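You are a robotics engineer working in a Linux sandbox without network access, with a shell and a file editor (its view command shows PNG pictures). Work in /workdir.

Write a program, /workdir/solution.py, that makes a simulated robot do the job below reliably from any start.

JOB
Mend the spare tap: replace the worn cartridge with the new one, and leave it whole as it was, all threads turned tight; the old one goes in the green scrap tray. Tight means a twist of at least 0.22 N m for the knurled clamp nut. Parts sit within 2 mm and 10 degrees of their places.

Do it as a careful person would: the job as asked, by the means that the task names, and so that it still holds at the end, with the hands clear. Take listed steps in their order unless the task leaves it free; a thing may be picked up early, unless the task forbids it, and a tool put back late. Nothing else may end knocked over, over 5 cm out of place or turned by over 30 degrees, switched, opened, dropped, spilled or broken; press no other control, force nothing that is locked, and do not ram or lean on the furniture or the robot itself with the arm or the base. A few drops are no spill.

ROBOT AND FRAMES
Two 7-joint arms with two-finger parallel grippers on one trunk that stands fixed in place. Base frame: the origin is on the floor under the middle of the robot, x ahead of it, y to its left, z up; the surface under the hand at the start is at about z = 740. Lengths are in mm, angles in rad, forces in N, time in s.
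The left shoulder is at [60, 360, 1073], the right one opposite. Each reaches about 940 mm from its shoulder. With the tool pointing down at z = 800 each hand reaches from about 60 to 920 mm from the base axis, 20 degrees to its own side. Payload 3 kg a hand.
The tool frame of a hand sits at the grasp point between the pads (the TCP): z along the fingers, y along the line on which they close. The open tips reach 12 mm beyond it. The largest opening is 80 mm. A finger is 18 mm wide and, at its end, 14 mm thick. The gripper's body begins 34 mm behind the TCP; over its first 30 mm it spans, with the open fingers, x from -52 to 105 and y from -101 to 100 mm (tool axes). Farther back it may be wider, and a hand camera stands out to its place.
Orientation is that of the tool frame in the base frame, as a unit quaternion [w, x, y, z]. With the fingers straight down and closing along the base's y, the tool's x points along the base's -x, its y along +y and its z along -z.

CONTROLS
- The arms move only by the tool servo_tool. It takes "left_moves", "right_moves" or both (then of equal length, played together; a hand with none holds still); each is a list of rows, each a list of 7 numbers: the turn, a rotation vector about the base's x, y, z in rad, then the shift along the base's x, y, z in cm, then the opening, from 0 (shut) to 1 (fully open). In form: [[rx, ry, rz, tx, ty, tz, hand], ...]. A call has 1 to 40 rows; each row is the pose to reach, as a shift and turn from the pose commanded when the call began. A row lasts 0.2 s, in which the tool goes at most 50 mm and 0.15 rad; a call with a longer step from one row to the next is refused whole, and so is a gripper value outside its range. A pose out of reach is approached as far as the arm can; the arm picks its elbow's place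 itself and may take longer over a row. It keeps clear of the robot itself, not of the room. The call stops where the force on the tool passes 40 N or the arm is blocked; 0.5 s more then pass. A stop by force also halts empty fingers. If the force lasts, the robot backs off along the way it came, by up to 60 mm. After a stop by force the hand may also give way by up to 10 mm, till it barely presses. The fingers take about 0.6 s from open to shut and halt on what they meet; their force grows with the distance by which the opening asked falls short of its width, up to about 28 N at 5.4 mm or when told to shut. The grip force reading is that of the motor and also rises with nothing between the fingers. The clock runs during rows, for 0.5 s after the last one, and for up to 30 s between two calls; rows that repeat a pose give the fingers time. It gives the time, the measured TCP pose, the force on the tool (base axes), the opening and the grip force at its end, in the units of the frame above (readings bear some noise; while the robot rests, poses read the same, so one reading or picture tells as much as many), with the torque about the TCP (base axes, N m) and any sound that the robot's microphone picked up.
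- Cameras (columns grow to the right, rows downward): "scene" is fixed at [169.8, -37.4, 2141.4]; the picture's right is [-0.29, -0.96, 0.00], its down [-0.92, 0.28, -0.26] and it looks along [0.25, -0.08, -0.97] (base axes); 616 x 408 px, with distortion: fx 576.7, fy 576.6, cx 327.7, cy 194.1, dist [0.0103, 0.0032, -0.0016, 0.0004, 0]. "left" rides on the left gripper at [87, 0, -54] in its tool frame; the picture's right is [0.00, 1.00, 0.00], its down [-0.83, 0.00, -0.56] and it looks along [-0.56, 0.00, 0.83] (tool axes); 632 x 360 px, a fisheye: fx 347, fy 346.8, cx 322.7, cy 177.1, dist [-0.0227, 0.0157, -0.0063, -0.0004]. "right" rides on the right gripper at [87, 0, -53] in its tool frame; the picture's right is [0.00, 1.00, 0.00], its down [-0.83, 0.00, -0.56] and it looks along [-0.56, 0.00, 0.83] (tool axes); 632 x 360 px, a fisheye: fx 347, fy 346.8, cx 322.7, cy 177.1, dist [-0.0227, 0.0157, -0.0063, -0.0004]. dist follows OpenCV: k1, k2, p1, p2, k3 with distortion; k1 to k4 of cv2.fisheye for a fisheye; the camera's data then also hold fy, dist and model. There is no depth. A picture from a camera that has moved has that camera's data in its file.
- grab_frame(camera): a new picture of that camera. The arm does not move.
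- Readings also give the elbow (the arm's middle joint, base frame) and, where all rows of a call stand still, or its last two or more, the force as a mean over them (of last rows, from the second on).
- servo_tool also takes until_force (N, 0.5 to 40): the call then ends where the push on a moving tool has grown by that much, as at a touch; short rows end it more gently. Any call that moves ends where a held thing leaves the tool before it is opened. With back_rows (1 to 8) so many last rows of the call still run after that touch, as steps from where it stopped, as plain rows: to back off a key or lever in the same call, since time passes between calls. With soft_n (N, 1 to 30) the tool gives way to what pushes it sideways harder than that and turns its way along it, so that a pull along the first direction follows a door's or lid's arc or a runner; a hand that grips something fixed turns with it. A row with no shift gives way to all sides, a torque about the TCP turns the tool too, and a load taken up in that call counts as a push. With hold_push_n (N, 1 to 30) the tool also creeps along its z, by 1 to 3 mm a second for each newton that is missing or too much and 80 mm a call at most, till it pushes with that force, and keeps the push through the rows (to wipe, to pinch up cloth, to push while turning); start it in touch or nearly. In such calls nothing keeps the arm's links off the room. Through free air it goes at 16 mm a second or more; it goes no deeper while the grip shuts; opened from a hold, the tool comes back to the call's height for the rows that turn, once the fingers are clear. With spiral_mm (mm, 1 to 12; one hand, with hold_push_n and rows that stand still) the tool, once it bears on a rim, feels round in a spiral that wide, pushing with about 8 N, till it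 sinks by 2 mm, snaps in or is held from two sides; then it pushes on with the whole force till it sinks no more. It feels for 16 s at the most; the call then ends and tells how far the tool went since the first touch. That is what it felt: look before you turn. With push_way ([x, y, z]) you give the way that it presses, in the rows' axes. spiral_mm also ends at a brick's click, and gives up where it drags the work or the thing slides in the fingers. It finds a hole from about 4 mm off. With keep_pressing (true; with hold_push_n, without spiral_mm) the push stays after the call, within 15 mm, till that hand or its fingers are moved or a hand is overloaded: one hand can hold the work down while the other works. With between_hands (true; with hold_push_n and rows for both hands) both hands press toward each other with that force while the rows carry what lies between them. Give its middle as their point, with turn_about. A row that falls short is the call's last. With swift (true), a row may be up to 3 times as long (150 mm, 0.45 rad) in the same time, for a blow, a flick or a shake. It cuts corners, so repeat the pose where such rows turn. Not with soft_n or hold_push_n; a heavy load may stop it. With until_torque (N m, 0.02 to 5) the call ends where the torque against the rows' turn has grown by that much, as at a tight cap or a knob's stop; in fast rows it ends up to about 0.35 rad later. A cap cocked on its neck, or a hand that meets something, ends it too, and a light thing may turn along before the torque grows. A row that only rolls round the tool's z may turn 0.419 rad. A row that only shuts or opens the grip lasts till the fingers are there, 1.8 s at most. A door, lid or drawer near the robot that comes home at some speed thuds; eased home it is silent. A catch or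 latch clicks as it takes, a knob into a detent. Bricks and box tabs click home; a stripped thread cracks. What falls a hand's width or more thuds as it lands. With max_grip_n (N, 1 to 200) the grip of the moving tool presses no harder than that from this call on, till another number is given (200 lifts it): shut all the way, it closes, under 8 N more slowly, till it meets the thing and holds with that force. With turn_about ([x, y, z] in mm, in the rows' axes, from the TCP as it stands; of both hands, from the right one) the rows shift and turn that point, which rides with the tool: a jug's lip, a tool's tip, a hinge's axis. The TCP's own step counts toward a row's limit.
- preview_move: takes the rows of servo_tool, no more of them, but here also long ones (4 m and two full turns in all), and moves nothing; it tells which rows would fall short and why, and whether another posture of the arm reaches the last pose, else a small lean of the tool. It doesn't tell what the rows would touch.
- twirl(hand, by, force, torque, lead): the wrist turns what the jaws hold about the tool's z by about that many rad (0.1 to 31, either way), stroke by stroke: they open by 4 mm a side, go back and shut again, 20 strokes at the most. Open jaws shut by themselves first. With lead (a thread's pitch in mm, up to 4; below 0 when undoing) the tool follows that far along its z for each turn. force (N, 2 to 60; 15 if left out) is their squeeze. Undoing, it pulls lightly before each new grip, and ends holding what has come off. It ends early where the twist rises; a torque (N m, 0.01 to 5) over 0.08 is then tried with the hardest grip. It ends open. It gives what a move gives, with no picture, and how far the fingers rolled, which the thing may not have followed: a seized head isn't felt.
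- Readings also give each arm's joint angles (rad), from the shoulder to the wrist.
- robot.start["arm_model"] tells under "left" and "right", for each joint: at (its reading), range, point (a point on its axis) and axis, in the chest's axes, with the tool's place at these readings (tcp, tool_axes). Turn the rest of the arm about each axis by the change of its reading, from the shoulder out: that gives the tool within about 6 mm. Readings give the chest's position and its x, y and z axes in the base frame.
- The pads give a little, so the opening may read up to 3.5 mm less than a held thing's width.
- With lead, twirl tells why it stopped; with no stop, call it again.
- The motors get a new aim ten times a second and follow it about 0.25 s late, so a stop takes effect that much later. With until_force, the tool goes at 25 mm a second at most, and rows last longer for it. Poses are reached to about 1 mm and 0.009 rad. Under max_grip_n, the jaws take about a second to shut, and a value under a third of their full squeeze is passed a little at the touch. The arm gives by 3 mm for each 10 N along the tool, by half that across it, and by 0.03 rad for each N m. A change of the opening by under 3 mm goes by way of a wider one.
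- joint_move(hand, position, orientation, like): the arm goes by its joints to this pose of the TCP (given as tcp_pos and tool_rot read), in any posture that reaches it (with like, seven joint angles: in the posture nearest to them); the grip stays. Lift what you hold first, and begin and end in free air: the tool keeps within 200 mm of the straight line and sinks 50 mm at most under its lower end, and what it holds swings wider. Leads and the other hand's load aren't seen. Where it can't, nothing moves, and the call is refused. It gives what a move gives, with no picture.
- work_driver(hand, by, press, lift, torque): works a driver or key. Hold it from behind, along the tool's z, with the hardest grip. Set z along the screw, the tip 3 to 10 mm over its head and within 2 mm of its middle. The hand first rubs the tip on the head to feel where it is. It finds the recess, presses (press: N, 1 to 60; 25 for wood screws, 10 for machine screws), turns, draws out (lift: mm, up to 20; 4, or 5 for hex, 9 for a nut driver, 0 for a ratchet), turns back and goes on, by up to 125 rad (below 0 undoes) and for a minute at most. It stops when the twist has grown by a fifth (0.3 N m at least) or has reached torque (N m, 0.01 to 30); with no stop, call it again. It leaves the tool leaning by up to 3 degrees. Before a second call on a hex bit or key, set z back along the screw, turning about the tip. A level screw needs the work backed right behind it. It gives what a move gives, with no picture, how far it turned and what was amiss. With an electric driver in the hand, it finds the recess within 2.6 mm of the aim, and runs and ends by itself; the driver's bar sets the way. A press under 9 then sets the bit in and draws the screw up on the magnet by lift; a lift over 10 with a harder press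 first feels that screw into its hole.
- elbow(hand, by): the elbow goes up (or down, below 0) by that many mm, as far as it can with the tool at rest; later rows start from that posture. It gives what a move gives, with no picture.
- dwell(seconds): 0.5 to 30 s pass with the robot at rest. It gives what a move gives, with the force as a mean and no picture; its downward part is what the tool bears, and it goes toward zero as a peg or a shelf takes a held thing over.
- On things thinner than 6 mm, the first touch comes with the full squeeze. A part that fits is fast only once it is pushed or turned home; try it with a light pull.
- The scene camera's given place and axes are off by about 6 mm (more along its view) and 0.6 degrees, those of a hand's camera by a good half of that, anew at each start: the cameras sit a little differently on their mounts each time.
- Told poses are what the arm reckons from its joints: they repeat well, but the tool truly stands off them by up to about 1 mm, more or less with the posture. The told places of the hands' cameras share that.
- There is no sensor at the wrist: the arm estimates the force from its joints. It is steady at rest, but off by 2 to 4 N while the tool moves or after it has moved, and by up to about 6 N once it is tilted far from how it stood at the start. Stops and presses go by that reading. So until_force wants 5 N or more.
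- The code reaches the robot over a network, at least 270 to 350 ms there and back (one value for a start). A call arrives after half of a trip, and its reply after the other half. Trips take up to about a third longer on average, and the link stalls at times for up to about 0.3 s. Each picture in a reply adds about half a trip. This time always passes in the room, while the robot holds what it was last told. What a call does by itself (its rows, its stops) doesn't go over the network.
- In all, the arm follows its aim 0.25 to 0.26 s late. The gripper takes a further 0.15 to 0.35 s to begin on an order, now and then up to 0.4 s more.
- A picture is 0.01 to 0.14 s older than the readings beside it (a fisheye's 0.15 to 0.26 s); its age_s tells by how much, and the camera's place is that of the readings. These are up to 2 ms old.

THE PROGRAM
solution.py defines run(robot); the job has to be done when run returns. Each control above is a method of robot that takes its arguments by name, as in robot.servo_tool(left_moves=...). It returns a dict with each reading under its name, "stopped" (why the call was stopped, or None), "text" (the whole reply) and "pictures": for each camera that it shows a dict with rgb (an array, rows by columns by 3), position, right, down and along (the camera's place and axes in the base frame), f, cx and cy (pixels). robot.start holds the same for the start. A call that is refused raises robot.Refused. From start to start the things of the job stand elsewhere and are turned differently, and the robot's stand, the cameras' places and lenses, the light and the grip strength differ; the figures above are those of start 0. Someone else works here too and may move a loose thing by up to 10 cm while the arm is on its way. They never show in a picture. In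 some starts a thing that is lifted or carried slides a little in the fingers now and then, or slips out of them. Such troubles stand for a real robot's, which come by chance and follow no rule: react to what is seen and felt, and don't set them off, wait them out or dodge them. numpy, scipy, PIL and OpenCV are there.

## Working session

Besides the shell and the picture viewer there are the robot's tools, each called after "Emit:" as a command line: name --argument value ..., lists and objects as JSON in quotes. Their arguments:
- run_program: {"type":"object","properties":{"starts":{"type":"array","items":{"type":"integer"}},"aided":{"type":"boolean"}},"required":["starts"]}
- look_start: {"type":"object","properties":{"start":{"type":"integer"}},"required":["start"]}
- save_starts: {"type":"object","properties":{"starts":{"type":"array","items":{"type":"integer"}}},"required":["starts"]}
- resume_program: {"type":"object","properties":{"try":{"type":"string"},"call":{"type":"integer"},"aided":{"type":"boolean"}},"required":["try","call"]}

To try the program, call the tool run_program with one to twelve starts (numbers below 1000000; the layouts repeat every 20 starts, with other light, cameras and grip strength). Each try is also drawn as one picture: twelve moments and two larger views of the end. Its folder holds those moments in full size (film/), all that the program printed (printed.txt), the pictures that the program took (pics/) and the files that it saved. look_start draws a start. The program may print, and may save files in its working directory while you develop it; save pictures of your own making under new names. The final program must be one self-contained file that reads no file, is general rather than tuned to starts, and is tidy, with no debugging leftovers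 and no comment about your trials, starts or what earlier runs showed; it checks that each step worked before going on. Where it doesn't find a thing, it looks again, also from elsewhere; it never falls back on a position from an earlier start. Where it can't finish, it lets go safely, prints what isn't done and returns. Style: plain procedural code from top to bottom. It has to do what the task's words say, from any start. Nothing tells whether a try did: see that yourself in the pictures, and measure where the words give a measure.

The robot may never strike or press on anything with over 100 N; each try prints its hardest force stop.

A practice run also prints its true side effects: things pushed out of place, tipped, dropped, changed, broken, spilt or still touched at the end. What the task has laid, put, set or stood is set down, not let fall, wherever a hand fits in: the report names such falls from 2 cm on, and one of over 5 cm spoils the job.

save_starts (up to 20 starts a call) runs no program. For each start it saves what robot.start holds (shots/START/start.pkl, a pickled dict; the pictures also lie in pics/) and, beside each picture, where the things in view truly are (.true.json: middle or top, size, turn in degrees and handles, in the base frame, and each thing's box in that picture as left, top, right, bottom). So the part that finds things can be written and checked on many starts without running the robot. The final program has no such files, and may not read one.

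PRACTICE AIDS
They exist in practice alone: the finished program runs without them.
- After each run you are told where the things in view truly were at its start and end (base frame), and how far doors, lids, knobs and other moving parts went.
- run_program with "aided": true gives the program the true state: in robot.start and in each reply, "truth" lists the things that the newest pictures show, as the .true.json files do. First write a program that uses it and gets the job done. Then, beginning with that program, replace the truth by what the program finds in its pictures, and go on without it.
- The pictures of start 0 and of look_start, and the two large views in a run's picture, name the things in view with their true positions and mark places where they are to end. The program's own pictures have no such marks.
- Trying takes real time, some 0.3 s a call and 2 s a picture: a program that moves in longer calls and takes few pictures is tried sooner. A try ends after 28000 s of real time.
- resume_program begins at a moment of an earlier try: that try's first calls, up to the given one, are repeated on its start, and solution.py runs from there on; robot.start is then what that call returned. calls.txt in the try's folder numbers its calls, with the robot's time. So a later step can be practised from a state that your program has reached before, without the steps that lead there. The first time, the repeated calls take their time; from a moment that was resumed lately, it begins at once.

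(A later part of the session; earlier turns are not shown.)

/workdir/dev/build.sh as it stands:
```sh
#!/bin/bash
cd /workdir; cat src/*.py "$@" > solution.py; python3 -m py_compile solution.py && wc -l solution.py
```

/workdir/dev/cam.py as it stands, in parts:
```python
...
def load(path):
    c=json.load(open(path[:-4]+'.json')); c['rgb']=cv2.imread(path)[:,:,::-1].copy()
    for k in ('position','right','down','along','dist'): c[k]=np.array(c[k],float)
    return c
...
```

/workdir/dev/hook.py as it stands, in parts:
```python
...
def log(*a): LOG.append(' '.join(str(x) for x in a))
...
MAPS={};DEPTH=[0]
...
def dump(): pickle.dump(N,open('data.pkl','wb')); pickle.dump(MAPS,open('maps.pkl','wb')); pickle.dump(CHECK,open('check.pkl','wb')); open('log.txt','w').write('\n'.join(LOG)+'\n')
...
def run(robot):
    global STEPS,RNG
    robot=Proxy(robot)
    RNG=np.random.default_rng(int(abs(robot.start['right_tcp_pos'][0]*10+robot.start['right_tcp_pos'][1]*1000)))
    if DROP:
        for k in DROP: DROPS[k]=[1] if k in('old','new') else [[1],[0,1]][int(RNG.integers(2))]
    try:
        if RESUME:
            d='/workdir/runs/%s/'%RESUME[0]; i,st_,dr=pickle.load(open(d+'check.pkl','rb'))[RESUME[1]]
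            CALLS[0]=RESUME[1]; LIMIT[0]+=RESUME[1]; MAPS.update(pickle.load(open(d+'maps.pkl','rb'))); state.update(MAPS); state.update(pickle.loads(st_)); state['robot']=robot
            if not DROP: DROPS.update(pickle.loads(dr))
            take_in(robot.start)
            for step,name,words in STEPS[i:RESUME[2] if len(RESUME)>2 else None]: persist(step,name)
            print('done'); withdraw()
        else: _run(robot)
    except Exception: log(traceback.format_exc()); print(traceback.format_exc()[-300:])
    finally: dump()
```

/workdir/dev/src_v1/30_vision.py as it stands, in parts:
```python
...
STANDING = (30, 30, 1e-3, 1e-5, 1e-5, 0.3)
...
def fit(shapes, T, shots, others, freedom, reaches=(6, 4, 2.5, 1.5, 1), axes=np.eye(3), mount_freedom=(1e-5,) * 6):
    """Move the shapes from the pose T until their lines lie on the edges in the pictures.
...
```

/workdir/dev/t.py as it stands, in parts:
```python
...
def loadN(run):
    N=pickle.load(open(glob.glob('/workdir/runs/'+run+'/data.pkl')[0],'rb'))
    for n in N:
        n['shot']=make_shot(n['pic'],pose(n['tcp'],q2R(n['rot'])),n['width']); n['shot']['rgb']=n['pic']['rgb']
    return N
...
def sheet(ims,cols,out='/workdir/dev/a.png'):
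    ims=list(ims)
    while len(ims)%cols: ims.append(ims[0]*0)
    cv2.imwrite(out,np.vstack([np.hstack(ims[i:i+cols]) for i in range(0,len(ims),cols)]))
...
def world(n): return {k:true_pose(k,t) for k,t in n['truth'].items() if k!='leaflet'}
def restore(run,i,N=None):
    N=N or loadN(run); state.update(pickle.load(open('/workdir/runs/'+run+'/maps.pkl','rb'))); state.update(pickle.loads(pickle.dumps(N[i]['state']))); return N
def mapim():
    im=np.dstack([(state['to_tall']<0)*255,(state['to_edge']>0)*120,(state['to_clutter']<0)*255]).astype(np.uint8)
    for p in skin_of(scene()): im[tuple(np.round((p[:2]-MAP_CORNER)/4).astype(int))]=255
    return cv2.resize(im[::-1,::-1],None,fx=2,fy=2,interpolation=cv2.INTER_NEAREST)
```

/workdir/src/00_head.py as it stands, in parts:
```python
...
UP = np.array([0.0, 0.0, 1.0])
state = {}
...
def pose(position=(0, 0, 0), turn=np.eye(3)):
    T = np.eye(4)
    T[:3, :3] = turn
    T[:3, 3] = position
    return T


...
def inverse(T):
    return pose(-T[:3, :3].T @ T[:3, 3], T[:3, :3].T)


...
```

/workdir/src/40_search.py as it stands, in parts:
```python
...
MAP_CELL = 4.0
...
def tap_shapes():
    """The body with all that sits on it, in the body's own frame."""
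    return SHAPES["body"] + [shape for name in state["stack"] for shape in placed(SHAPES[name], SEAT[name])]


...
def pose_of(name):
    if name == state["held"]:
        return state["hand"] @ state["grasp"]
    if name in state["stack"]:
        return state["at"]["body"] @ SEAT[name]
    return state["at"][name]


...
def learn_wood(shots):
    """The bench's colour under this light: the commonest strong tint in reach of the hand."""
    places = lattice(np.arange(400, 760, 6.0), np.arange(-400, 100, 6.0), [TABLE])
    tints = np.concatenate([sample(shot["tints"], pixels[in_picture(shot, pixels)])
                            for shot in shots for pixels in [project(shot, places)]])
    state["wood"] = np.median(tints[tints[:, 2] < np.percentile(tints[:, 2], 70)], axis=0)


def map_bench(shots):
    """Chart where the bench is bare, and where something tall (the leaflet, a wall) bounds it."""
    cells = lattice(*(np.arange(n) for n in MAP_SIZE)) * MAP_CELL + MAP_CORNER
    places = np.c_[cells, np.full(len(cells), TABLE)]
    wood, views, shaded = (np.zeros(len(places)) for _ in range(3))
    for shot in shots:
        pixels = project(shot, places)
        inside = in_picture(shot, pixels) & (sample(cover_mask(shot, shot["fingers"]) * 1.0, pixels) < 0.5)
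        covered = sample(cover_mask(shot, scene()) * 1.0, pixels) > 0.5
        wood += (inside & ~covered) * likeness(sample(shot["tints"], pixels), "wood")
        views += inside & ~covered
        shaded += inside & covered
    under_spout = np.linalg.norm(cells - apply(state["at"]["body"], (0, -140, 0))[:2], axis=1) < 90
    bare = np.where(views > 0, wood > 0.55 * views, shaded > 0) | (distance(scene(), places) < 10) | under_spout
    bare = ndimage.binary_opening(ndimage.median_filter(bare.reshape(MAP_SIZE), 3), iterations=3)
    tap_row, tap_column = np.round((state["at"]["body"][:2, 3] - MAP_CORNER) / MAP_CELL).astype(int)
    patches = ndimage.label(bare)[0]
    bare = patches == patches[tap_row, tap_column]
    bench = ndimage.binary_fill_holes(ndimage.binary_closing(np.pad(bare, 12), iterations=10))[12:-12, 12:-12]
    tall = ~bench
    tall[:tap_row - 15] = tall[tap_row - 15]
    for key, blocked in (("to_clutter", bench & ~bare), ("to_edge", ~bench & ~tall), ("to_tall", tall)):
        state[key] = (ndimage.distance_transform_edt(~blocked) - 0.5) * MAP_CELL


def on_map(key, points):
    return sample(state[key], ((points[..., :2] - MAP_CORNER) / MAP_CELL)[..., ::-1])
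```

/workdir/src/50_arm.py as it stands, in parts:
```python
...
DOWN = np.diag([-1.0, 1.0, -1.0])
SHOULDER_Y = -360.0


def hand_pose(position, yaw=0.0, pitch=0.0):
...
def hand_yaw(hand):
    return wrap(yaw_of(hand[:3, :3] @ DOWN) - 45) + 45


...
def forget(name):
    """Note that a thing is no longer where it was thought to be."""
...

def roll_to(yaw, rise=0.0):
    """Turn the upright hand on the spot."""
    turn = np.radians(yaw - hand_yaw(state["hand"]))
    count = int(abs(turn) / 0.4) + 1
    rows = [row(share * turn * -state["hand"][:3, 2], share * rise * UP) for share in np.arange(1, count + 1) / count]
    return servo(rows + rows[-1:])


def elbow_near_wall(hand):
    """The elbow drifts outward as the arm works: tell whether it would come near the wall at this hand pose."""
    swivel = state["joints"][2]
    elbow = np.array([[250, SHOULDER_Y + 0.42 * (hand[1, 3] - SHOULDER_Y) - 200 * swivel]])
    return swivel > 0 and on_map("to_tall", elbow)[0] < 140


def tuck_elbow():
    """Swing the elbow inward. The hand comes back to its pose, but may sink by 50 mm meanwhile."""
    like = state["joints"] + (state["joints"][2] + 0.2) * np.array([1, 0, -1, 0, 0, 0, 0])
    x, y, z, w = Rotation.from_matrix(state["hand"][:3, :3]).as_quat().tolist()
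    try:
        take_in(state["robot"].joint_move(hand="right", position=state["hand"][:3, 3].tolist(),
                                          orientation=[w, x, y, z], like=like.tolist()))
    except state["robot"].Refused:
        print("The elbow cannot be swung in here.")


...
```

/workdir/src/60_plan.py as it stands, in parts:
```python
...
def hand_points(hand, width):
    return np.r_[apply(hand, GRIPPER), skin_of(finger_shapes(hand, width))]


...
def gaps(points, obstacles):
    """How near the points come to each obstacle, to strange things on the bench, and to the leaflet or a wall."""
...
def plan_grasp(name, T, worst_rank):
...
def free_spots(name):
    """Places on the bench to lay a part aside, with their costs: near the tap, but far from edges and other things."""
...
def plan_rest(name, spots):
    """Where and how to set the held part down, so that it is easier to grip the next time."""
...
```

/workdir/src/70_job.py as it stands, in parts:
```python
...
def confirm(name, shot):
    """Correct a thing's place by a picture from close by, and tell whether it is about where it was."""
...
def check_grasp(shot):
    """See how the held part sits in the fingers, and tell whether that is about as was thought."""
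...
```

```bash
cd /workdir; sed -n '/t=53[0-9] /,/t=57[0-9] /p' runs/022_start5/log.txt | cut -c1-260; sed -n '/t=40[0-9] /,/t=43[0-9] /p' runs/022_start1/log.txt | cut -c1-200
```

```text
     t=530 [ 459.3 -186.   877.7] y-55 t0 F[-0.6, -0.7, 0.6] Tz0.16 w63.1 q[ 0.4  0.  -0.   2.6 -0.   0.5  1.4] el=-322  
     t=533 [ 459.  -186.5  876.2] y145 t1 F[-2.0, 0.5, 1.2] Tz0.01 w63.1 q[ 0.3  0.   0.1  2.6 -0.   0.5 -2.1] el=-323  
     t=549 [ 459.6 -185.8  876.1] y45 t0 F[-0.4, -0.8, 0.8] Tz0.15 w63.4 q[ 0.3  0.   0.1  2.6 -0.   0.5 -0.4] el=-321 STOP the twist at the wrist rose to the torque asked for 
     t=551 [ 459.3 -185.7  875.9] y145 t0 F[-1.2, -0.7, -0.4] Tz-0.04 w63.4 q[ 0.3  0.   0.1  2.6 -0.   0.5 -2.1] el=-323  
     t=552 [ 459.3 -187.   877.3] y145 t0 F[-1.5, 0.0, 0.1] Tz0.03 w63.4 q[ 0.3  0.   0.1  2.6 -0.   0.5 -2.1] el=-324  
     t=555 [ 459.7 -186.5  877.3] y145 t0 F[-2.1, 4.1, 1.7] Tz0.20 w50.1 q[ 0.3  0.   0.1  2.6 -0.   0.5 -2.1] el=-324  
     t=556 [ 459.9 -187.8  876.4] y108 t0 F[1.0, 0.6, 0.6] Tz0.24 w50.1 q[ 0.3  0.   0.1  2.6 -0.   0.5 -1.5] el=-324 STOP stopped in row 4: the force on the tool passed its limit at 40 N (the readings are from after the stop) 
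     t=558 [ 459.9 -187.8  876.5] y108 t0 F[-0.5, 0.1, 1.3] Tz0.02 w63.1 q[ 0.3  0.   0.1  2.6 -0.   0.5 -1.5] el=-324  
     t=560 [ 459.6 -187.5  926.3] y108 t0 F[-2.2, 0.8, -2.0] Tz0.01 w63.1 q[ 0.3 -0.1  0.1  2.6  0.   0.6 -1.5] el=-334  
     shot 51
   confirm body True q=0.48 c=[ 459.5 -225.4  807.7] yaw -0.2 tilt 0.0  TRUE body(c=[459.0, -225.0, 808.0] yaw -90 tilt 0) 
   check_seat nut None q=0.69 c=[ 459.6 -187.4  862.7] yaw -0.2 tilt 0.4  TRUE nut(c=[460.0, -187.0, 863.0] yaw 8 tilt 0) 
@ 268 put_back dome
# pick dome
   plan_grasp dome cost 0.3 hand [ 379.1 -366.7  769.5] y30 lean 0 fall 0.0 0.3s
     t=563 [ 459.7 -187.6  992.3] y108 t0 F[-0.9, 0.9, -0.3] Tz0.03 w71.1 q[ 0.3 -0.2  0.1  2.5  0.   0.8 -1.5] el=-348  
     t=566 [ 379.  -366.5  992.4] y30 t0 F[-1.0, 0.9, -0.4] Tz0.14 w71.1 q[-0.1 -0.6  0.1  2.9  0.1  0.9 -0.6] el=-341  
     t=568 [ 379.3 -366.9  814.7] y30 t0 F[-2.4, -1.3, 0.1] Tz0.00 w71.1 q[-0.1  0.   0.1  3.   0.   0.2 -0.6] el=-362  
     shot 52
   confirm dome True q=0.58 c=[ 378.7 -366.9  761.5] yaw -0.2 tilt 0.0  TRUE dome(c=[380.0, -367.0, 761.0] yaw -90 tilt 0) 
     t=571 [ 379.  -366.8  769.4] y30 t0 F[-2.5, 0.6, 0.4] Tz0.04 w71.1 q[-0.   0.2 -0.   2.9 -0.1 -0.  -0.5] el=-364  
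     t=401 [ 510.1 -186.6  876.4] y146 t0 F[-1.0, -0.4, 1.4] Tz-0.01 w62.9 q[ 0.2  0.2  0.2  2.5 -0.1  0.5 -2.1] el=-322  
     t=416 [ 509.5 -187.7  876.7] y45 t0 F[-0.8, -0.1, -0.3] Tz0.08 w75.8 q[ 0.3  0.1  0.   2.5 -0.   0.5 -0.4] el=-314 STOP the twist at the wrist rose to the torque asked for 
     t=418 [ 509.5 -187.5  876.6] y145 t0 F[-1.9, 0.8, -0.6] Tz-0.07 w62.8 q[ 0.2  0.2  0.2  2.5 -0.1  0.5 -2.1] el=-323  
     t=419 [ 509.5 -187.6  876.7] y145 t0 F[-1.6, 0.4, -0.4] Tz-0.08 w62.8 q[ 0.2  0.2  0.2  2.5 -0.1  0.5 -2.1] el=-323  
     t=422 [ 509.9 -186.9  876.6] y145 t0 F[-0.1, 1.0, -0.2] Tz0.06 w50.1 q[ 0.2  0.2  0.2  2.5 -0.1  0.5 -2.1] el=-322  
     t=423 [ 510.  -187.1  876.5] y85 t0 F[-1.7, -1.7, 2.6] Tz0.18 w49.9 q[ 0.3  0.1  0.1  2.5 -0.   0.5 -1.1] el=-319  
     t=425 [ 509.8 -186.9  875.4] y85 t0 F[-1.2, 0.7, 0.0] Tz0.07 w62.9 q[ 0.3  0.2  0.1  2.5 -0.   0.5 -1.1] el=-319  
     t=427 [ 509.7 -186.8  925.1] y85 t0 F[-0.7, 0.9, -0.5] Tz-0.10 w62.9 q[ 0.2  0.   0.1  2.4 -0.   0.7 -1.1] el=-327  
     shot 38
   confirm body True q=0.58 c=[ 509.3 -225.1  807.7] yaw -0.6 tilt 0.0  TRUE body(c=[509.0, -225.0, 808.0] yaw -90 tilt 0) 
   check_seat nut None q=0.78 c=[ 509.7 -187.2  862.8] yaw -0.6 tilt 0.3  TRUE nut(c=[510.0, -187.0, 863.0] yaw -102 tilt 0) 
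@ 204 put_back dome
# pick dome
   plan_grasp dome cost 0.7 hand [569.3  13.  769.5] y45 lean 0 fall 0.0 0.4s
     t=430 [569.7  13.3 925.8] y45 t0 F[-1.2, -0.1, 0.1] Tz-0.01 w71.9 q[ 0.5  0.4  0.1  1.9 -0.1  0.8 -0.1] el=-251  
```

```bash
cd /workdir; python3 - <<'E'
def sub(path,a,b):
    s=open(path).read(); assert s.count(a)==1,(path,a,s.count(a)); open(path,'w').write(s.replace(a,b))
sub('src/50_arm.py','''    """The elbow drifts outward as the arm works: tell whether it would come near the wall at this hand pose."""
    swivel = state["joints"][2]
    elbow = np.array([[250, SHOULDER_Y + 0.42 * (hand[1, 3] - SHOULDER_Y) - 200 * swivel]])
    return swivel > 0 and on_map("to_tall", elbow)[0] < 140
''','''    """The elbow drifts as the arm works: tell whether it may come near the wall on the way to this hand pose."""
    drift = abs(state["joints"][2] - TUCKED)
    elbow = np.array([[250, SHOULDER_Y + 0.42 * (hand[1, 3] - SHOULDER_Y) - 200 * drift]])
    return drift > 0.15 and on_map("to_tall", elbow)[0] < 130
''')
sub('src/50_arm.py','''(state["joints"][2] + 0.2)''','''(state["joints"][2] - TUCKED)''')
sub('src/50_arm.py','''SHOULDER_Y = -360.0
''','''SHOULDER_Y = -360.0
TUCKED = -0.05
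''')
sub('src/50_arm.py','''def roll_to(yaw, rise=0.0):
    """Turn the upright hand on the spot."""
    turn = np.radians(yaw - hand_yaw(state["hand"]))
    count = int(abs(turn) / 0.4) + 1
''','''def roll_to(yaw, rise=0.0):
    """Turn the upright hand on the spot."""
    turn = np.radians(yaw - hand_yaw(state["hand"]))
    count = max(6, int(abs(turn) / 0.4) + 1)
''')
E
cat > dev/brief.sh <<'E'
#!/bin/bash
# brief.sh RUN : the notable lines of a log
grep -v "shot " /workdir/runs/$1/log.txt | awk '/^     t=/ { if ($0 ~ /STOP/ && $0 !~ /TOUCH|it sank|twist at/ || $0 ~ /crack/) {sub(/F\[.*STOP/,"STOP"); sub(/stopped in row/,"row"); print}; next } /^@/ {at=$2; next} /^   search/ {next} /check_grasp.* True/ {next} /confirm.* True|check_seat/ { if (match($0,/q=0\.[0-3][0-5]/)) print; next } /plan_/ { if ($0 !~ /cost [0-9]?[0-9]\.[0-9] /) print; next} /^#/ {next} /!!|\*\*/ {print $0 " (@" at ")"; next} {sub(/\| grasp.*TRUE/,"TRUE"); print}' | sed 's/  */ /g; s/\.0//g' | cut -c1-${2:-170}
E
echo "DROP=['lever','dome','nut','ring','old','new']" > dev/c5.py; dev/build.sh dev/hook.py dev/c5.py
```

```text
1598 solution.py
```

Emit:
run_program --starts '[7,8]' --aided true

```text
start 7: the program ran to its end; ended at 376 s after 164 calls; force stops 0; side effects: tp worn was dropped, not set down; picture: runs/023_start7/film.png
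truly, at the start (base frame, mm): new cartridge middle [411.0, -82.0, 779.0], turned 1.0 degrees; spare tap lever middle [476.0, -187.0, 902.0], turned -90.0 degrees; brass dome middle [510.0, -187.0, 869.0], turned -90.0 degrees; green scrap tray top [555.0, 39.0, 744.0], turned -179.0 degrees; green scrap tray middle [555.0, 39.0, 754.0], turned -179.0 degrees; tap leaflet middle [725.0, -103.0, 888.0], turned -101.0 degrees; blue jet middle [475.0, 158.0, 757.0], turned -90.0 degrees; blue jet middle [435.0, 158.0, 757.0], turned -90.0 degrees; knurled hub nut middle [565.0, 128.0, 749.0], turned -90.0 degrees; white jet middle [475.0, 203.0, 757.0], turned -90.0 degrees; white jet middle [435.0, 203.0, 757.0], turned -90.0 degrees; jet holder middle [455.0, 203.0, 747.0], turned -90.0 degrees; salt strainer middle [565.0, 198.0, 756.0], turned -90.0 degrees; spare tap body middle [510.0, -225.0, 808.0], turned -90.0 degrees; white jet middle [475.0, 248.0, 757.0], turned -90.0 degrees; salt cap middle [655.0, 178.0, 756.0], turned -90.0 degrees
truly, at the end (base frame, mm): new cartridge middle [410.0, -81.0, 779.0], turned 1.0 degrees; thrust ring middle [609.0, -407.0, 744.0], turned -69.0 degrees; spare tap lever middle [526.0, -405.0, 752.0], turned -100.0 degrees; knurled clamp nut middle [450.0, -25.0, 753.0], turned -109.0 degrees; brass dome middle [551.0, -58.0, 761.0], turned -9.0 degrees; worn cartridge middle [451.0, -79.0, 757.0], turned 127.0 degrees; green scrap tray top [555.0, 39.0, 744.0], turned -179.0 degrees; spare tap body middle [510.0, -225.0, 808.0], turned -90.0 degrees; tap leaflet middle [725.0, -103.0, 888.0], turned -101.0 degrees; green scrap tray middle [555.0, 39.0, 754.0], turned -179.0 degrees
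dome: it slipped out of the fingers
old: it slipped out of the fingers
Could not put the worn cartridge in the tray: there is no room to grip it.
Not done: put the worn cartridge in the tray; put in the new cartridge; put back the thrust ring; screw the clamp nut tight; put back the dome; put back the lever; see that the worn cartridge is still in the tray

start 8: the program ran to its end; ended at 292 s after 142 calls; force stops 1, the hardest at 40 N; side effects: none; picture: runs/023_start8/film.png
truly, at the start (base frame, mm): new cartridge middle [559.0, 41.0, 779.0], turned -13.0 degrees; spare tap lever middle [426.0, -187.0, 902.0], turned -90.0 degrees; brass dome middle [460.0, -187.0, 869.0], turned -90.0 degrees; green scrap tray top [415.0, -22.0, 744.0], turned -90.0 degrees; blue jet middle [425.0, 158.0, 757.0], turned -90.0 degrees; blue jet middle [385.0, 158.0, 757.0], turned -90.0 degrees; green scrap tray middle [415.0, -22.0, 754.0], turned -90.0 degrees; white jet middle [425.0, 203.0, 757.0], turned -90.0 degrees; white jet middle [385.0, 203.0, 757.0], turned -90.0 degrees; knurled hub nut middle [515.0, 128.0, 749.0], turned -90.0 degrees; jet holder middle [405.0, 203.0, 747.0], turned -90.0 degrees; tap leaflet middle [675.0, -239.0, 888.0], turned -79.0 degrees; white jet middle [425.0, 248.0, 757.0], turned -90.0 degrees; white jet middle [385.0, 248.0, 757.0], turned -90.0 degrees; salt strainer middle [515.0, 198.0, 756.0], turned -90.0 degrees; spare tap body middle [460.0, -225.0, 808.0], turned -90.0 degrees
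truly, at the end (base frame, mm): new cartridge middle [559.0, 41.0, 779.0], turned -13.0 degrees; thrust ring middle [460.0, -187.0, 867.0], turned -90.0 degrees; spare tap lever middle [476.0, -406.0, 752.0], turned -100.0 degrees; knurled clamp nut middle [396.0, -359.0, 753.0], turned 9.0 degrees; brass dome middle [540.0, -367.0, 761.0], turned -110.0 degrees; worn cartridge middle [460.0, -187.0, 868.0], turned -90.0 degrees; green scrap tray top [415.0, -22.0, 744.0], turned -90.0 degrees; spare tap body middle [460.0, -225.0, 808.0], turned -90.0 degrees; green scrap tray middle [415.0, -22.0, 754.0], turned -90.0 degrees; tap leaflet middle [675.0, -239.0, 888.0], turned -79.0 degrees
nut: it slipped out of the fingers
nut: the arm was stopped on its way
nut: the arm was stopped on its way
nut: the arm was stopped on its way
nut: the arm was stopped on its way
nut: the arm was stopped on its way
nut: the arm was stopped on its way
nut: the arm was stopped on its way
nut: the arm was stopped on its way
nut: the arm was stopped on its way
nut: the arm was stopped on its way
nut: the arm was stopped on its way
nut: the arm was stopped on its way
nut: the arm was stopped on its way
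Could not unscrew the clamp nut: it did not work in many tries.
Not done: unscrew the clamp nut; take off the thrust ring; put the worn cartridge in the tray; put in the new cartridge; put back the thrust ring; screw the clamp nut tight; put back the dome; put back the lever; see that the worn cartridge is still in the tray
```

```bash
cd /workdir; dev/brief.sh 023_start7; echo; dev/brief.sh 023_start8 | head -20; grep -B6 -m1 "!! " runs/023_start8/log.txt | cut -c1-170;  grep -A14 -m1 "!! set_down" runs/023_start8/log.txt | cut -c1-170
```

```text
 ** DROP dome at [549. -65.9 952.1] (@30)
 !! set_down dome it slipped out of the fingers (@30)
 examine dome 0.57 q=0.57 c=[548.6 -62.1 760.8] yaw -0 tilt 1.2 TRUE dome(c=[549, -63, 761] yaw -8 tilt 0) 2.1s
 ** DROP old at [ 526.2 -101.6 958.3] (@106)
 !! set_down old it slipped out of the fingers (@106)
 examine old 0.41 q=0.41 c=[450.2 -78.9 756.6] yaw -138.8 tilt 90.7 TRUE old(c=[451, -79, 757] yaw 127 tilt 90) 5.1s
 examine old 0.39 q=0.39 c=[450.1 -79.3 757.4] yaw -140.8 tilt 90.7 TRUE old(c=[451, -79, 757] yaw 127 tilt 90) 5.9s
 examine old 0.17 q=0.17 c=[625.8 158.1 777.4] yaw -148.8 tilt 176.2 TRUE old(c=[451, -79, 757] yaw 127 tilt 90) 5.9s
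 examine old 0.32 q=0.32 c=[816.3 339.4 781.5] yaw 31.6 tilt 133.1 TRUE old(c=[451, -79, 757] yaw 127 tilt 90) 5.1s
 examine old 0.17 q=0.17 c=[627.4 163.3 775.4] yaw -34.9 tilt 177.6 TRUE old(c=[451, -79, 757] yaw 127 tilt 90) 7.6s
 examine old 0.42 q=0.42 c=[449.9 -79.2 757.3] yaw -138.1 tilt 90.4 TRUE old(c=[451, -79, 757] yaw 127 tilt 90) 5.7s
 plan_grasp old None 0s
 plan_grasp old None 0.2s
 !! pick old there is no room to grip it (@115)

 ** DROP nut at [ 417. -271.4 1008.1] (@47)
 !! set_down nut it slipped out of the fingers (@47)
 examine nut 0.49 q=0.49 c=[ 395.5 -359.1 752.5] yaw -92.7 tilt 179 TRUE nut(c=[396, -359, 753] yaw 9 tilt 180) 5.1s
 plan_grasp nut None 0s
 plan_grasp nut cost 2037.8 hand [ 396.1 -361.7 762.4] y-75 lean 44 fall 3.5 0.4s
 t=202 [ 390.8 -361.6 995.9] y-69 t37 STOP row 10: the arm was blocked (hand on something outside) 
 !! pick nut the arm was stopped on its way (@87)
 plan_grasp nut None 0s
 plan_grasp nut cost 2037.8 hand [ 396.1 -361.7 762.4] y-75 lean 44 fall 3.5 0.4s
 t=212 [ 391.6 -362. 994.6] y-69 t37 STOP row 10: the arm was blocked 
 !! pick nut the arm was stopped on its way (@99)
 plan_grasp nut None 0s
 plan_grasp nut cost 2037.8 hand [ 396.1 -361.7 762.4] y-75 lean 44 fall 3.5 0.4s
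 t=218 [ 392.3 -361.6 995.4] y-69 t37 STOP row 10: the arm was blocked (hand on something outside) 
 !! pick nut the arm was stopped on its way (@105)
 plan_grasp nut None 0s
 plan_grasp nut cost 2037.8 hand [ 396.1 -361.7 762.4] y-75 lean 44 fall 3.5 0.4s
 t=225 [ 392. -361.4 995.2] y-70 t37 STOP row 10: the arm was blocked 
 !! pick nut the arm was stopped on its way (@108)
 plan_grasp nut None 0s
# set_down nut
   plan_rest nut cost 37.5 hand [ 379.2 -346.3  767.2] y30 lean 0 fall 0.0 0.7s
     t=174 [ 460.1 -186.5 1008.1] y145 t0 F[-0.1, 0.8, 0.2] Tz0.00 w49.3 q[ 0.2 -0.3  0.3  2.5  0.1  0.9 -2.2] el=-340  
     t=175 [ 460.1 -185.9 1008.6] y145 t0 F[-0.3, 1.2, -0.2] Tz-0.01 w49.3 q[ 0.4 -0.3  0.   2.5  0.   0.9 -2.1] el=-358  
  ** DROP nut at [ 417.  -271.4 1008.1]
     t=180 [ 406.3 -293.6 1007.5] y68 t0 F[0.6, 1.0, 0.0] Tz0.04 w0.0 q[ 0.1 -0.5  0.1  2.8  0.1  0.9 -1.1] el=-361  
  !! set_down nut it slipped out of the fingers
  !! set_down nut it slipped out of the fingers
@ 87 take_off nut
     t=183 [ 364.7 -317.  1007.4] y30 t0 F[-0.5, -0.4, 1.3] Tz0.10 w79.9 q[-0.  -0.7  0.2  2.9  0.1  1.  -0.5] el=-340  
     t=184 [ 364.7 -317.4  898.7] y30 t0 F[-1.1, -0.7, 2.7] Tz0.10 w79.9 q[-0.  -0.4  0.2  3.   0.2  0.5 -0.5] el=-341  
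     shot 16
     t=187 [ 365.1 -317.6  989.1] y30 t0 F[-0.2, 0.5, 0.6] Tz0.06 w79.9 q[-0.  -0.7  0.2  2.9  0.2  0.9 -0.5] el=-338  
     t=190 [ 329.9 -216.9  989.8] y-45 t0 F[0.3, 0.5, 1.6] Tz0.10 w79.9 q[-0.1 -0.8  0.6  2.9  0.5  1.   0.9] el=-292  
     shot 17
   search nut resting q=0.49 c=[ 395.5 -359.1  752.5] yaw -92.7 tilt 179.0  TRUE nut(c=[396.0, -359.0, 753.0] yaw 9 tilt 180) 
   search nut leaning q=0.49 c=[ 395.5 -359.1  752.6] yaw -94.3 tilt 179.0  TRUE nut(c=[396.0, -359.0, 753.0] yaw 9 tilt 180) 3.5s
   examine nut 0.49 q=0.49 c=[ 395.5 -359.1  752.5] yaw -92.7 tilt 179.0  TRUE nut(c=[396.0, -359.0, 753.0] yaw 9 tilt 180) 5.1s
# pick nut
   plan_grasp nut None 0.0s
   plan_grasp nut cost 2037.8 hand [ 396.1 -361.7  762.4] y-75 lean 44 fall 3.5 0.4s
     t=198 [ 330.1 -217.   994.6] y-45 t0 F[0.7, -0.1, 1.2] Tz0.08 w63.0 q[-0.1 -0.8  0.6  2.9  0.5  1.   0.9] el=-292  
```

View /workdir/runs/023_start7/film.png

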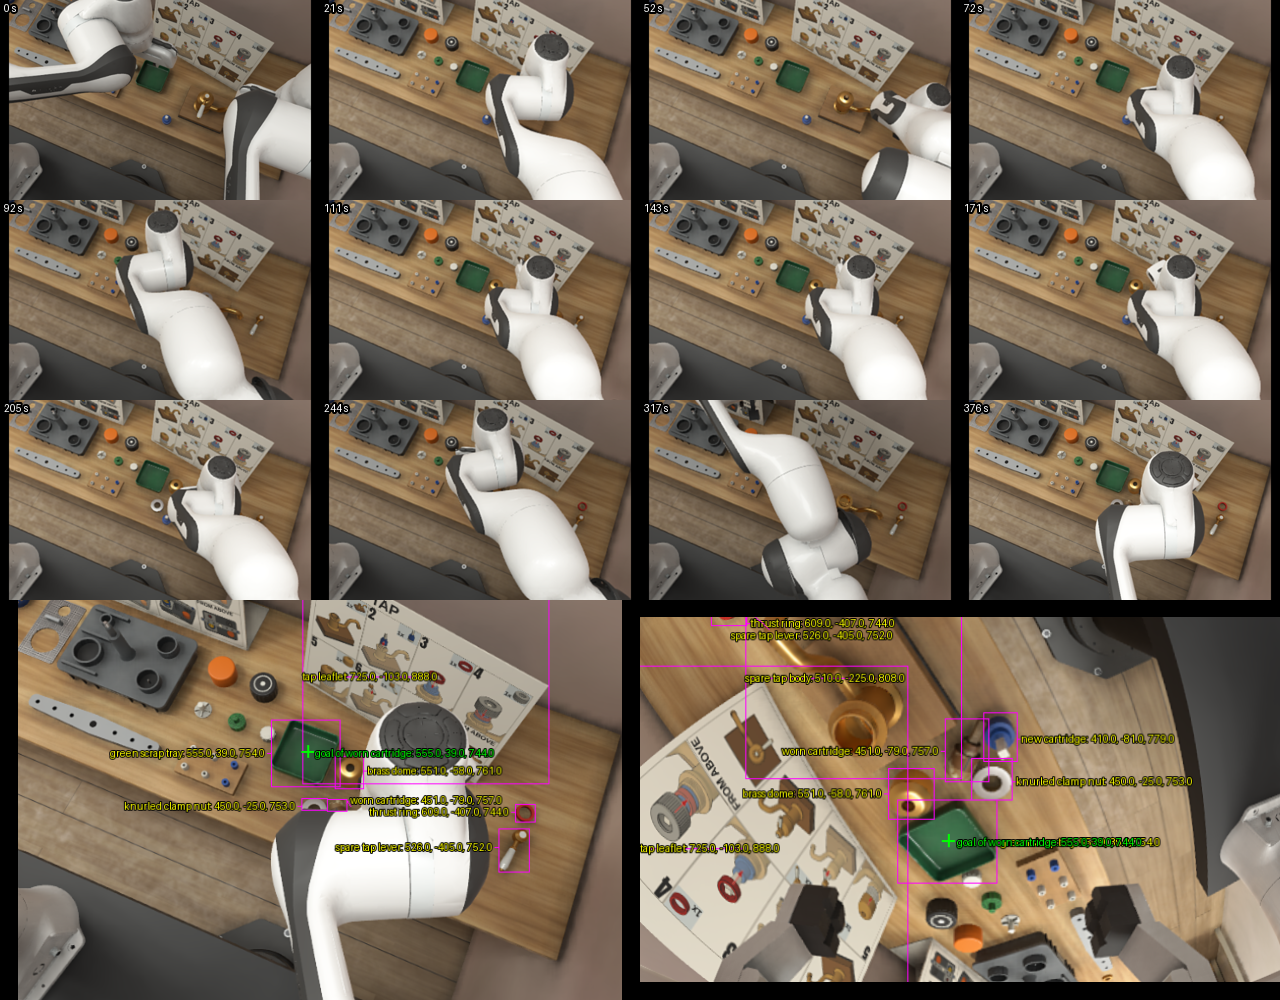

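```bash
cd /workdir; cat > /tmp/a.py <<'E'
exec(open('/workdir/dev/t.py').read())
ims=[]
for run,i in (('023_start8',17),('023_start7',20),('022_start1',10)):
    N=restore(run,i); im=mapim(); ims.append(im[100:,:500])
    print(run,[ (x,[int(y) for y in np.arange(-800,-300,4.) if abs(on_map('to_tall',np.array([[x,y]]))[0])<3][-1:]) for x in (300,400,500,600)])
    ims.append(cv2.resize(N[0]['pic']['rgb'][:,:,::-1],(702,400)))
sheet([np.hstack(ims[i:i+2]) for i in (0,2,4)],1)
E
python3 /tmp/a.py
```

```text
023_start8 [(300, [-544]), (400, [-544]), (500, [-544]), (600, [-544])]
023_start7 [(300, [-540]), (400, [-540]), (500, [-540]), (600, [-540])]
022_start1 [(300, [-544]), (400, [-544]), (500, [-544]), (600, [-544])]
```

View /workdir/dev/a.png

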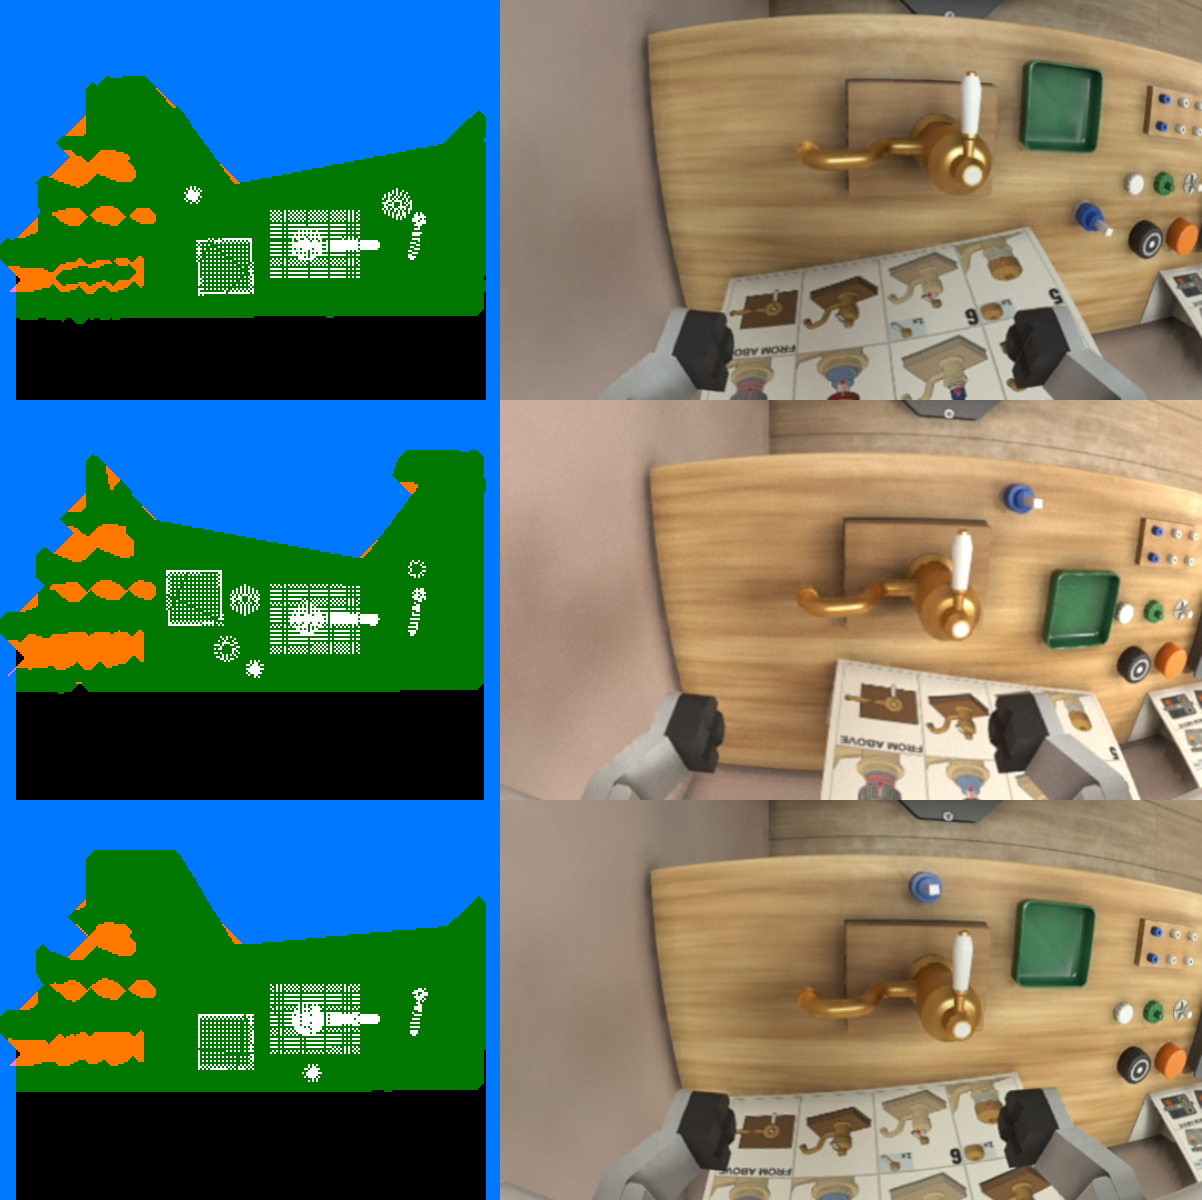

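```bash
cd /workdir; grep -m3 "STOP.*blocked" runs/023_start8/log.txt | cut -c1-150; cat > /tmp/a.py <<'E'
exec(open('/workdir/dev/t.py').read())
N=restore('023_start8',17)
i,s,_=pickle.load(open('/workdir/runs/023_start8/check.pkl','rb'))[99]; state.update(pickle.loads(s)); state['mishaps']=[]
in_reach=lambda h:True
p=plan_grasp('nut',state['at']['nut'],3); H=p['hand']; print(H, p['cost'])
P=hand_points(H,63); print(P.min(0),P.max(0), gaps(P,[]))
E
python3 /tmp/a.py
```

```text
     t=202 [ 390.8 -361.6  995.9] y-69 t37 F[-0.9, 1.5, 0.8] Tz0.16 w63.0 q[ 0.1 -0.4 -0.4  2.7  0.4  1.2  0.7] el=-395 STOP stopped in row 10: the ar
     t=212 [ 391.6 -362.   994.6] y-69 t37 F[0.8, 0.0, 0.6] Tz0.19 w63.0 q[ 0.3 -0.4 -0.6  2.7  0.4  1.2  0.8] el=-423 STOP stopped in row 10: the arm
     t=218 [ 392.3 -361.6  995.4] y-69 t37 F[2.3, 1.4, 0.9] Tz0.31 w63.0 q[ 0.3 -0.4 -0.6  2.7  0.4  1.2  0.8] el=-421 STOP stopped in row 10: the arm
[[  -0.19    0.97   -0.17  396.11]
 [   0.69    0.26    0.67 -361.71]
 [   0.69    0.01   -0.72  762.4 ]
 [   0.      0.      0.      1.  ]] 2037.7652160515463
[ 295.26 -594.88  747.13] [ 526.9  -303.12 1005.24] [300.28   1.8 ]
```

```bash
cd /workdir; python3 - <<'E'
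def sub(path,a,b):
    s=open(path).read(); assert s.count(a)==1,(path,a,s.count(a)); open(path,'w').write(s.replace(a,b))
sub('src/40_search.py','''        state[key] = (ndimage.distance_transform_edt(~blocked) - 0.5) * MAP_CELL
''','''        outside, inside = ndimage.distance_transform_edt(~blocked), ndimage.distance_transform_edt(blocked)
        state[key] = np.where(blocked, 0.5 - inside, outside - 0.5) * MAP_CELL
''')
s=open('dev/t.py').read()
s=s.replace("def mapim():","""def resign():
    for k in ('to_clutter','to_edge','to_tall'):
        b=state[k]<0; state[k]=np.where(b,0.5-ndimage.distance_transform_edt(b),ndimage.distance_transform_edt(~b)-0.5)*MAP_CELL
def mapim():""")
s=s.replace("state.update(pickle.loads(pickle.dumps(N[i]['state']))); return N","state.update(pickle.loads(pickle.dumps(N[i]['state']))); resign(); return N")
open('dev/t.py','w').write(s)
s=open('dev/hook.py').read()
s=s.replace("state.update(MAPS); state.update(pickle.loads(st_))","MAPS.update({k:np.where(v<0,0.5-ndimage.distance_transform_edt(v<0),ndimage.distance_transform_edt(v>=0)-0.5)*MAP_CELL for k,v in MAPS.items()}); state.update(MAPS); state.update(pickle.loads(st_))")
open('dev/hook.py','w').write(s)
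E
cat dev/t8.py; ls runs/012_start20
```

```text
exec(open('/workdir/dev/t.py').read())
def in_reach(h): return True
for r in sys.argv[1:]:
    N=loadN(r); W=world(N[5]); sh=[n['shot'] for n in N[:6]]
    state.update(mount=np.eye(4),at={},stack=['old','ring','nut','dome','lever'],held=None,last_seen={})
    learn_wood(sh[:2]); T=W['body']
    for k in (2,3,6): T=fit(tap_shapes(),T,sh[:k],[],STANDING,(10,8,6,4,3,2,1.5,1),mount_freedom=(4,4,6,.006,.006,.006))
    state['at']={'body':T,'tray':W['tray'],'new':W['new']}; map_bench(sh); print(r,'tap',T[:2,3],'tray',W['tray'][:2,3]-T[:2,3],'new',W['new'][:2,3]-T[:2,3], ['%.2f'%quality('body',T,[s]) for s in sh])
    for k in ('lever','dome','nut','ring','old'):
        t=time.time(); P=pose_of(k); g=plan_grasp(k,P,0); t1=time.time()-t
        forget(k); state.update(held=k,grasp=inverse(g['hand'])@P,width=g['width'],hand=g['hand'])
        p=plan_rest(k,free_spots(k) if k!='old' else [(0,W['tray'][:3,3]+4*UP)]); state['held']=None; state['at'][k]=p['settled']
        print('  ',k,'grasp y%.0f'%hand_yaw(g['hand']),'put',p['hand'][:3,3]-T[:3,3],'y%.0f'%hand_yaw(p['hand']),'lean %.0f cost %.0f'%(hand_lean(p['hand']),p['cost']),'%.1fs %.1fs'%(t1,time.time()-t-t1))
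    for k in ('new','ring','nut','dome','lever'):
        g=plan_grasp(k,pose_of(k),0); print('  ',k,g and 'y%.0f'%hand_yaw(g['hand']),end=''); state['at'].pop(k)
    print()
calls.txt
data.pkl
film
film.png
pics
printed.txt
solution.py
```

```bash
cd /workdir; cat > dev/worlds.py <<'E'
# builds dev/worlds.pkl: for each saved layout the state after each nominal step
exec(open('/workdir/dev/t.py').read())
import copy
def in_reach(h): return True
out={}
for r in sys.argv[2:]:
    N=loadN(r); W=world(N[5]); sh=[n['shot'] for n in N[:6]]
    state.update(mount=np.eye(4),at={},stack=['old','ring','nut','dome','lever'],held=None,last_seen={},mishaps=[])
    learn_wood(sh[:2]); T=W['body']
    for k in (2,3,6): T=fit(tap_shapes(),T,sh[:k],[],STANDING,(10,8,6,4,3,2,1.5,1),mount_freedom=(4,4,6,.006,.006,.006))
    state['at']={'body':T,'tray':W['tray'],'new':W['new']}; map_bench(sh); line='%s tap %s'%(r[4:],T[:2,3].round())
    cases=[];t=time.time()
    def snap(k,a,b): cases.append((k,a,b,copy.deepcopy({x:state[x] for x in('at','stack')})))
    for k in ('lever','dome','nut','ring','old'):
        P=pose_of(k); g=plan_grasp(k,P,0)
        forget(k); state.update(held=k,grasp=inverse(g['hand'])@P,width=g['width'],hand=g['hand'])
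        p=plan_rest(k,free_spots(k) if k!='old' else [(0,W['tray'][:3,3]+4*UP)]); state['held']=None; snap(k,P[:3,3],p['settled'][:3,3]); state['at'][k]=p['settled']
        line+=' %s%s'%(k[0],(p['hand'][:2,3]-T[:2,3]).round().astype(int))
    for k in ('new','ring','nut','dome','lever'):
        g=plan_grasp(k,pose_of(k),0); line+=' %s'%(g and 'y%.0f'%hand_yaw(g['hand'])); P=state['at'].pop(k); snap(k,P[:3,3],T[:3,3]); state['stack'].append(k)
    print(line,'%.0fs'%(time.time()-t))
    out[r]=dict(cases=cases,maps={k:state[k] for k in('to_clutter','to_edge','to_tall')})
pickle.dump(out,open(sys.argv[1],'wb'))
E
(python3 dev/worlds.py dev/w0.pkl 012_start2{0,1,2,3,4} 022_start3 > /tmp/o0 2>&1 &  python3 -m cProfile -o /tmp/prof dev/worlds.py dev/w1.pkl 012_start2{5,6,7,8,9} 019_start16 > /tmp/o1 2>&1; wait); cat /tmp/o0 /tmp/o1; python3 -c "
import pstats; pstats.Stats('/tmp/prof').sort_stats('cumtime').print_stats('src/60|src/10|src/50',14)" | tail -19 | cut -c1-130
```

```text
start20 tap [ 560. -187.] l[  5 175] d[   0 -220] n[-20 240] r[  0 120] o[117 183] y36 y-50 y55 y50 y30 9s
start21 tap [ 510. -187.] l[  49 -225] d[ 60 200] n[ -80 -160] r[  80 -180] o[-45 165] y8 y10 y30 y45 y-10 10s
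start22 tap [ 560. -237.] l[  89 -195] d[120 220] n[200 260] r[ -40 -200] o[-45 165] y55 y50 y30 y40 y10 6s
start23 tap [ 611. -187.] l[ 109 -175] d[-20 140] n[100 120] r[-20 220] o[ 86 229] y-22 y35 y60 y50 y10 19s
start24 tap [ 560. -187.] l[  89 -195] d[ 60 140] n[ 160 -240] r[ -40 -200] o[-45 165] y-9 y50 y50 y30 y10 21s
start3 tap [ 610. -187.] l[ 109 -175] d[-20 140] n[100 120] r[-20 220] o[ 87 229] y-22 y50 y60 y50 y10 20s
start25 tap [ 460. -187.] l[  49 -225] d[ -80 -160] n[  0 260] r[  60 -180] o[-45 165] y-29 y110 y35 y30 y-10 15s
start26 tap [ 560. -187.] l[  49 -225] d[100 220] n[220 280] r[ 40 160] o[-45 165] y-31 y160 y30 y35 y-10 14s
start27 tap [ 510. -187.] l[  49 -225] d[ 40 120] n[-60 200] r[ 100 -220] o[ 45 226] y1 y35 y30 y110 y-10 16s
start28 tap [ 460. -187.] l[  49 -225] d[ -80 -160] n[  80 -180] r[ 40 160] o[-45 165] y-13 y160 y10 y30 y-10 14s
start29 tap [ 560. -187.] l[  49 -225] d[ 80 200] n[160 240] r[-20 260] o[-45 165] y-14 y105 y30 y30 y-10 12s
start16 tap [ 510. -287.] l[ -10 -247] d[ 60 140] n[180 260] r[100  60] o[-45 165] y-13 y-10 y40 y30 y-70 13s
   List reduced from 43 to 14 due to restriction <14>

   ncalls  tottime  percall  cumtime  percall filename:lineno(function)
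   269/90    0.030    0.000   81.136    0.902 /workdir/src/60_plan.py:59(cheapest)
     3607    0.132    0.000   78.051    0.022 /workdir/src/60_plan.py:42(crowding)
    18364    1.394    0.000   74.639    0.004 /workdir/src/60_plan.py:33(gaps)
      239    0.005    0.000   74.516    0.312 /workdir/src/60_plan.py:181(plan_grasp)
     2700    0.017    0.000   70.910    0.026 /workdir/src/60_plan.py:184(more_cost)
   534244    1.235    0.000   67.646    0.000 /workdir/src/10_shapes.py:65(distance)
   552602    0.429    0.000   67.479    0.000 /workdir/src/60_plan.py:39(<genexpr>)
       30    0.060    0.002   63.185    2.106 /workdir/src/60_plan.py:206(plan_rest)
      907    0.008    0.000   62.734    0.069 /workdir/src/60_plan.py:218(more_cost)
   542259   29.707    0.000   51.316    0.000 /workdir/src/10_shapes.py:51(local_distance)
      528    0.239    0.000    8.288    0.016 /workdir/src/10_shapes.py:135(outline)
      528    1.254    0.002    4.071    0.008 /workdir/src/10_shapes.py:70(hidden)
      239    0.261    0.001    3.527    0.015 /workdir/src/60_plan.py:153(grasps)
    18394    0.087    0.000    3.172    0.000 /workdir/src/60_plan.py:25(hand_points)
```

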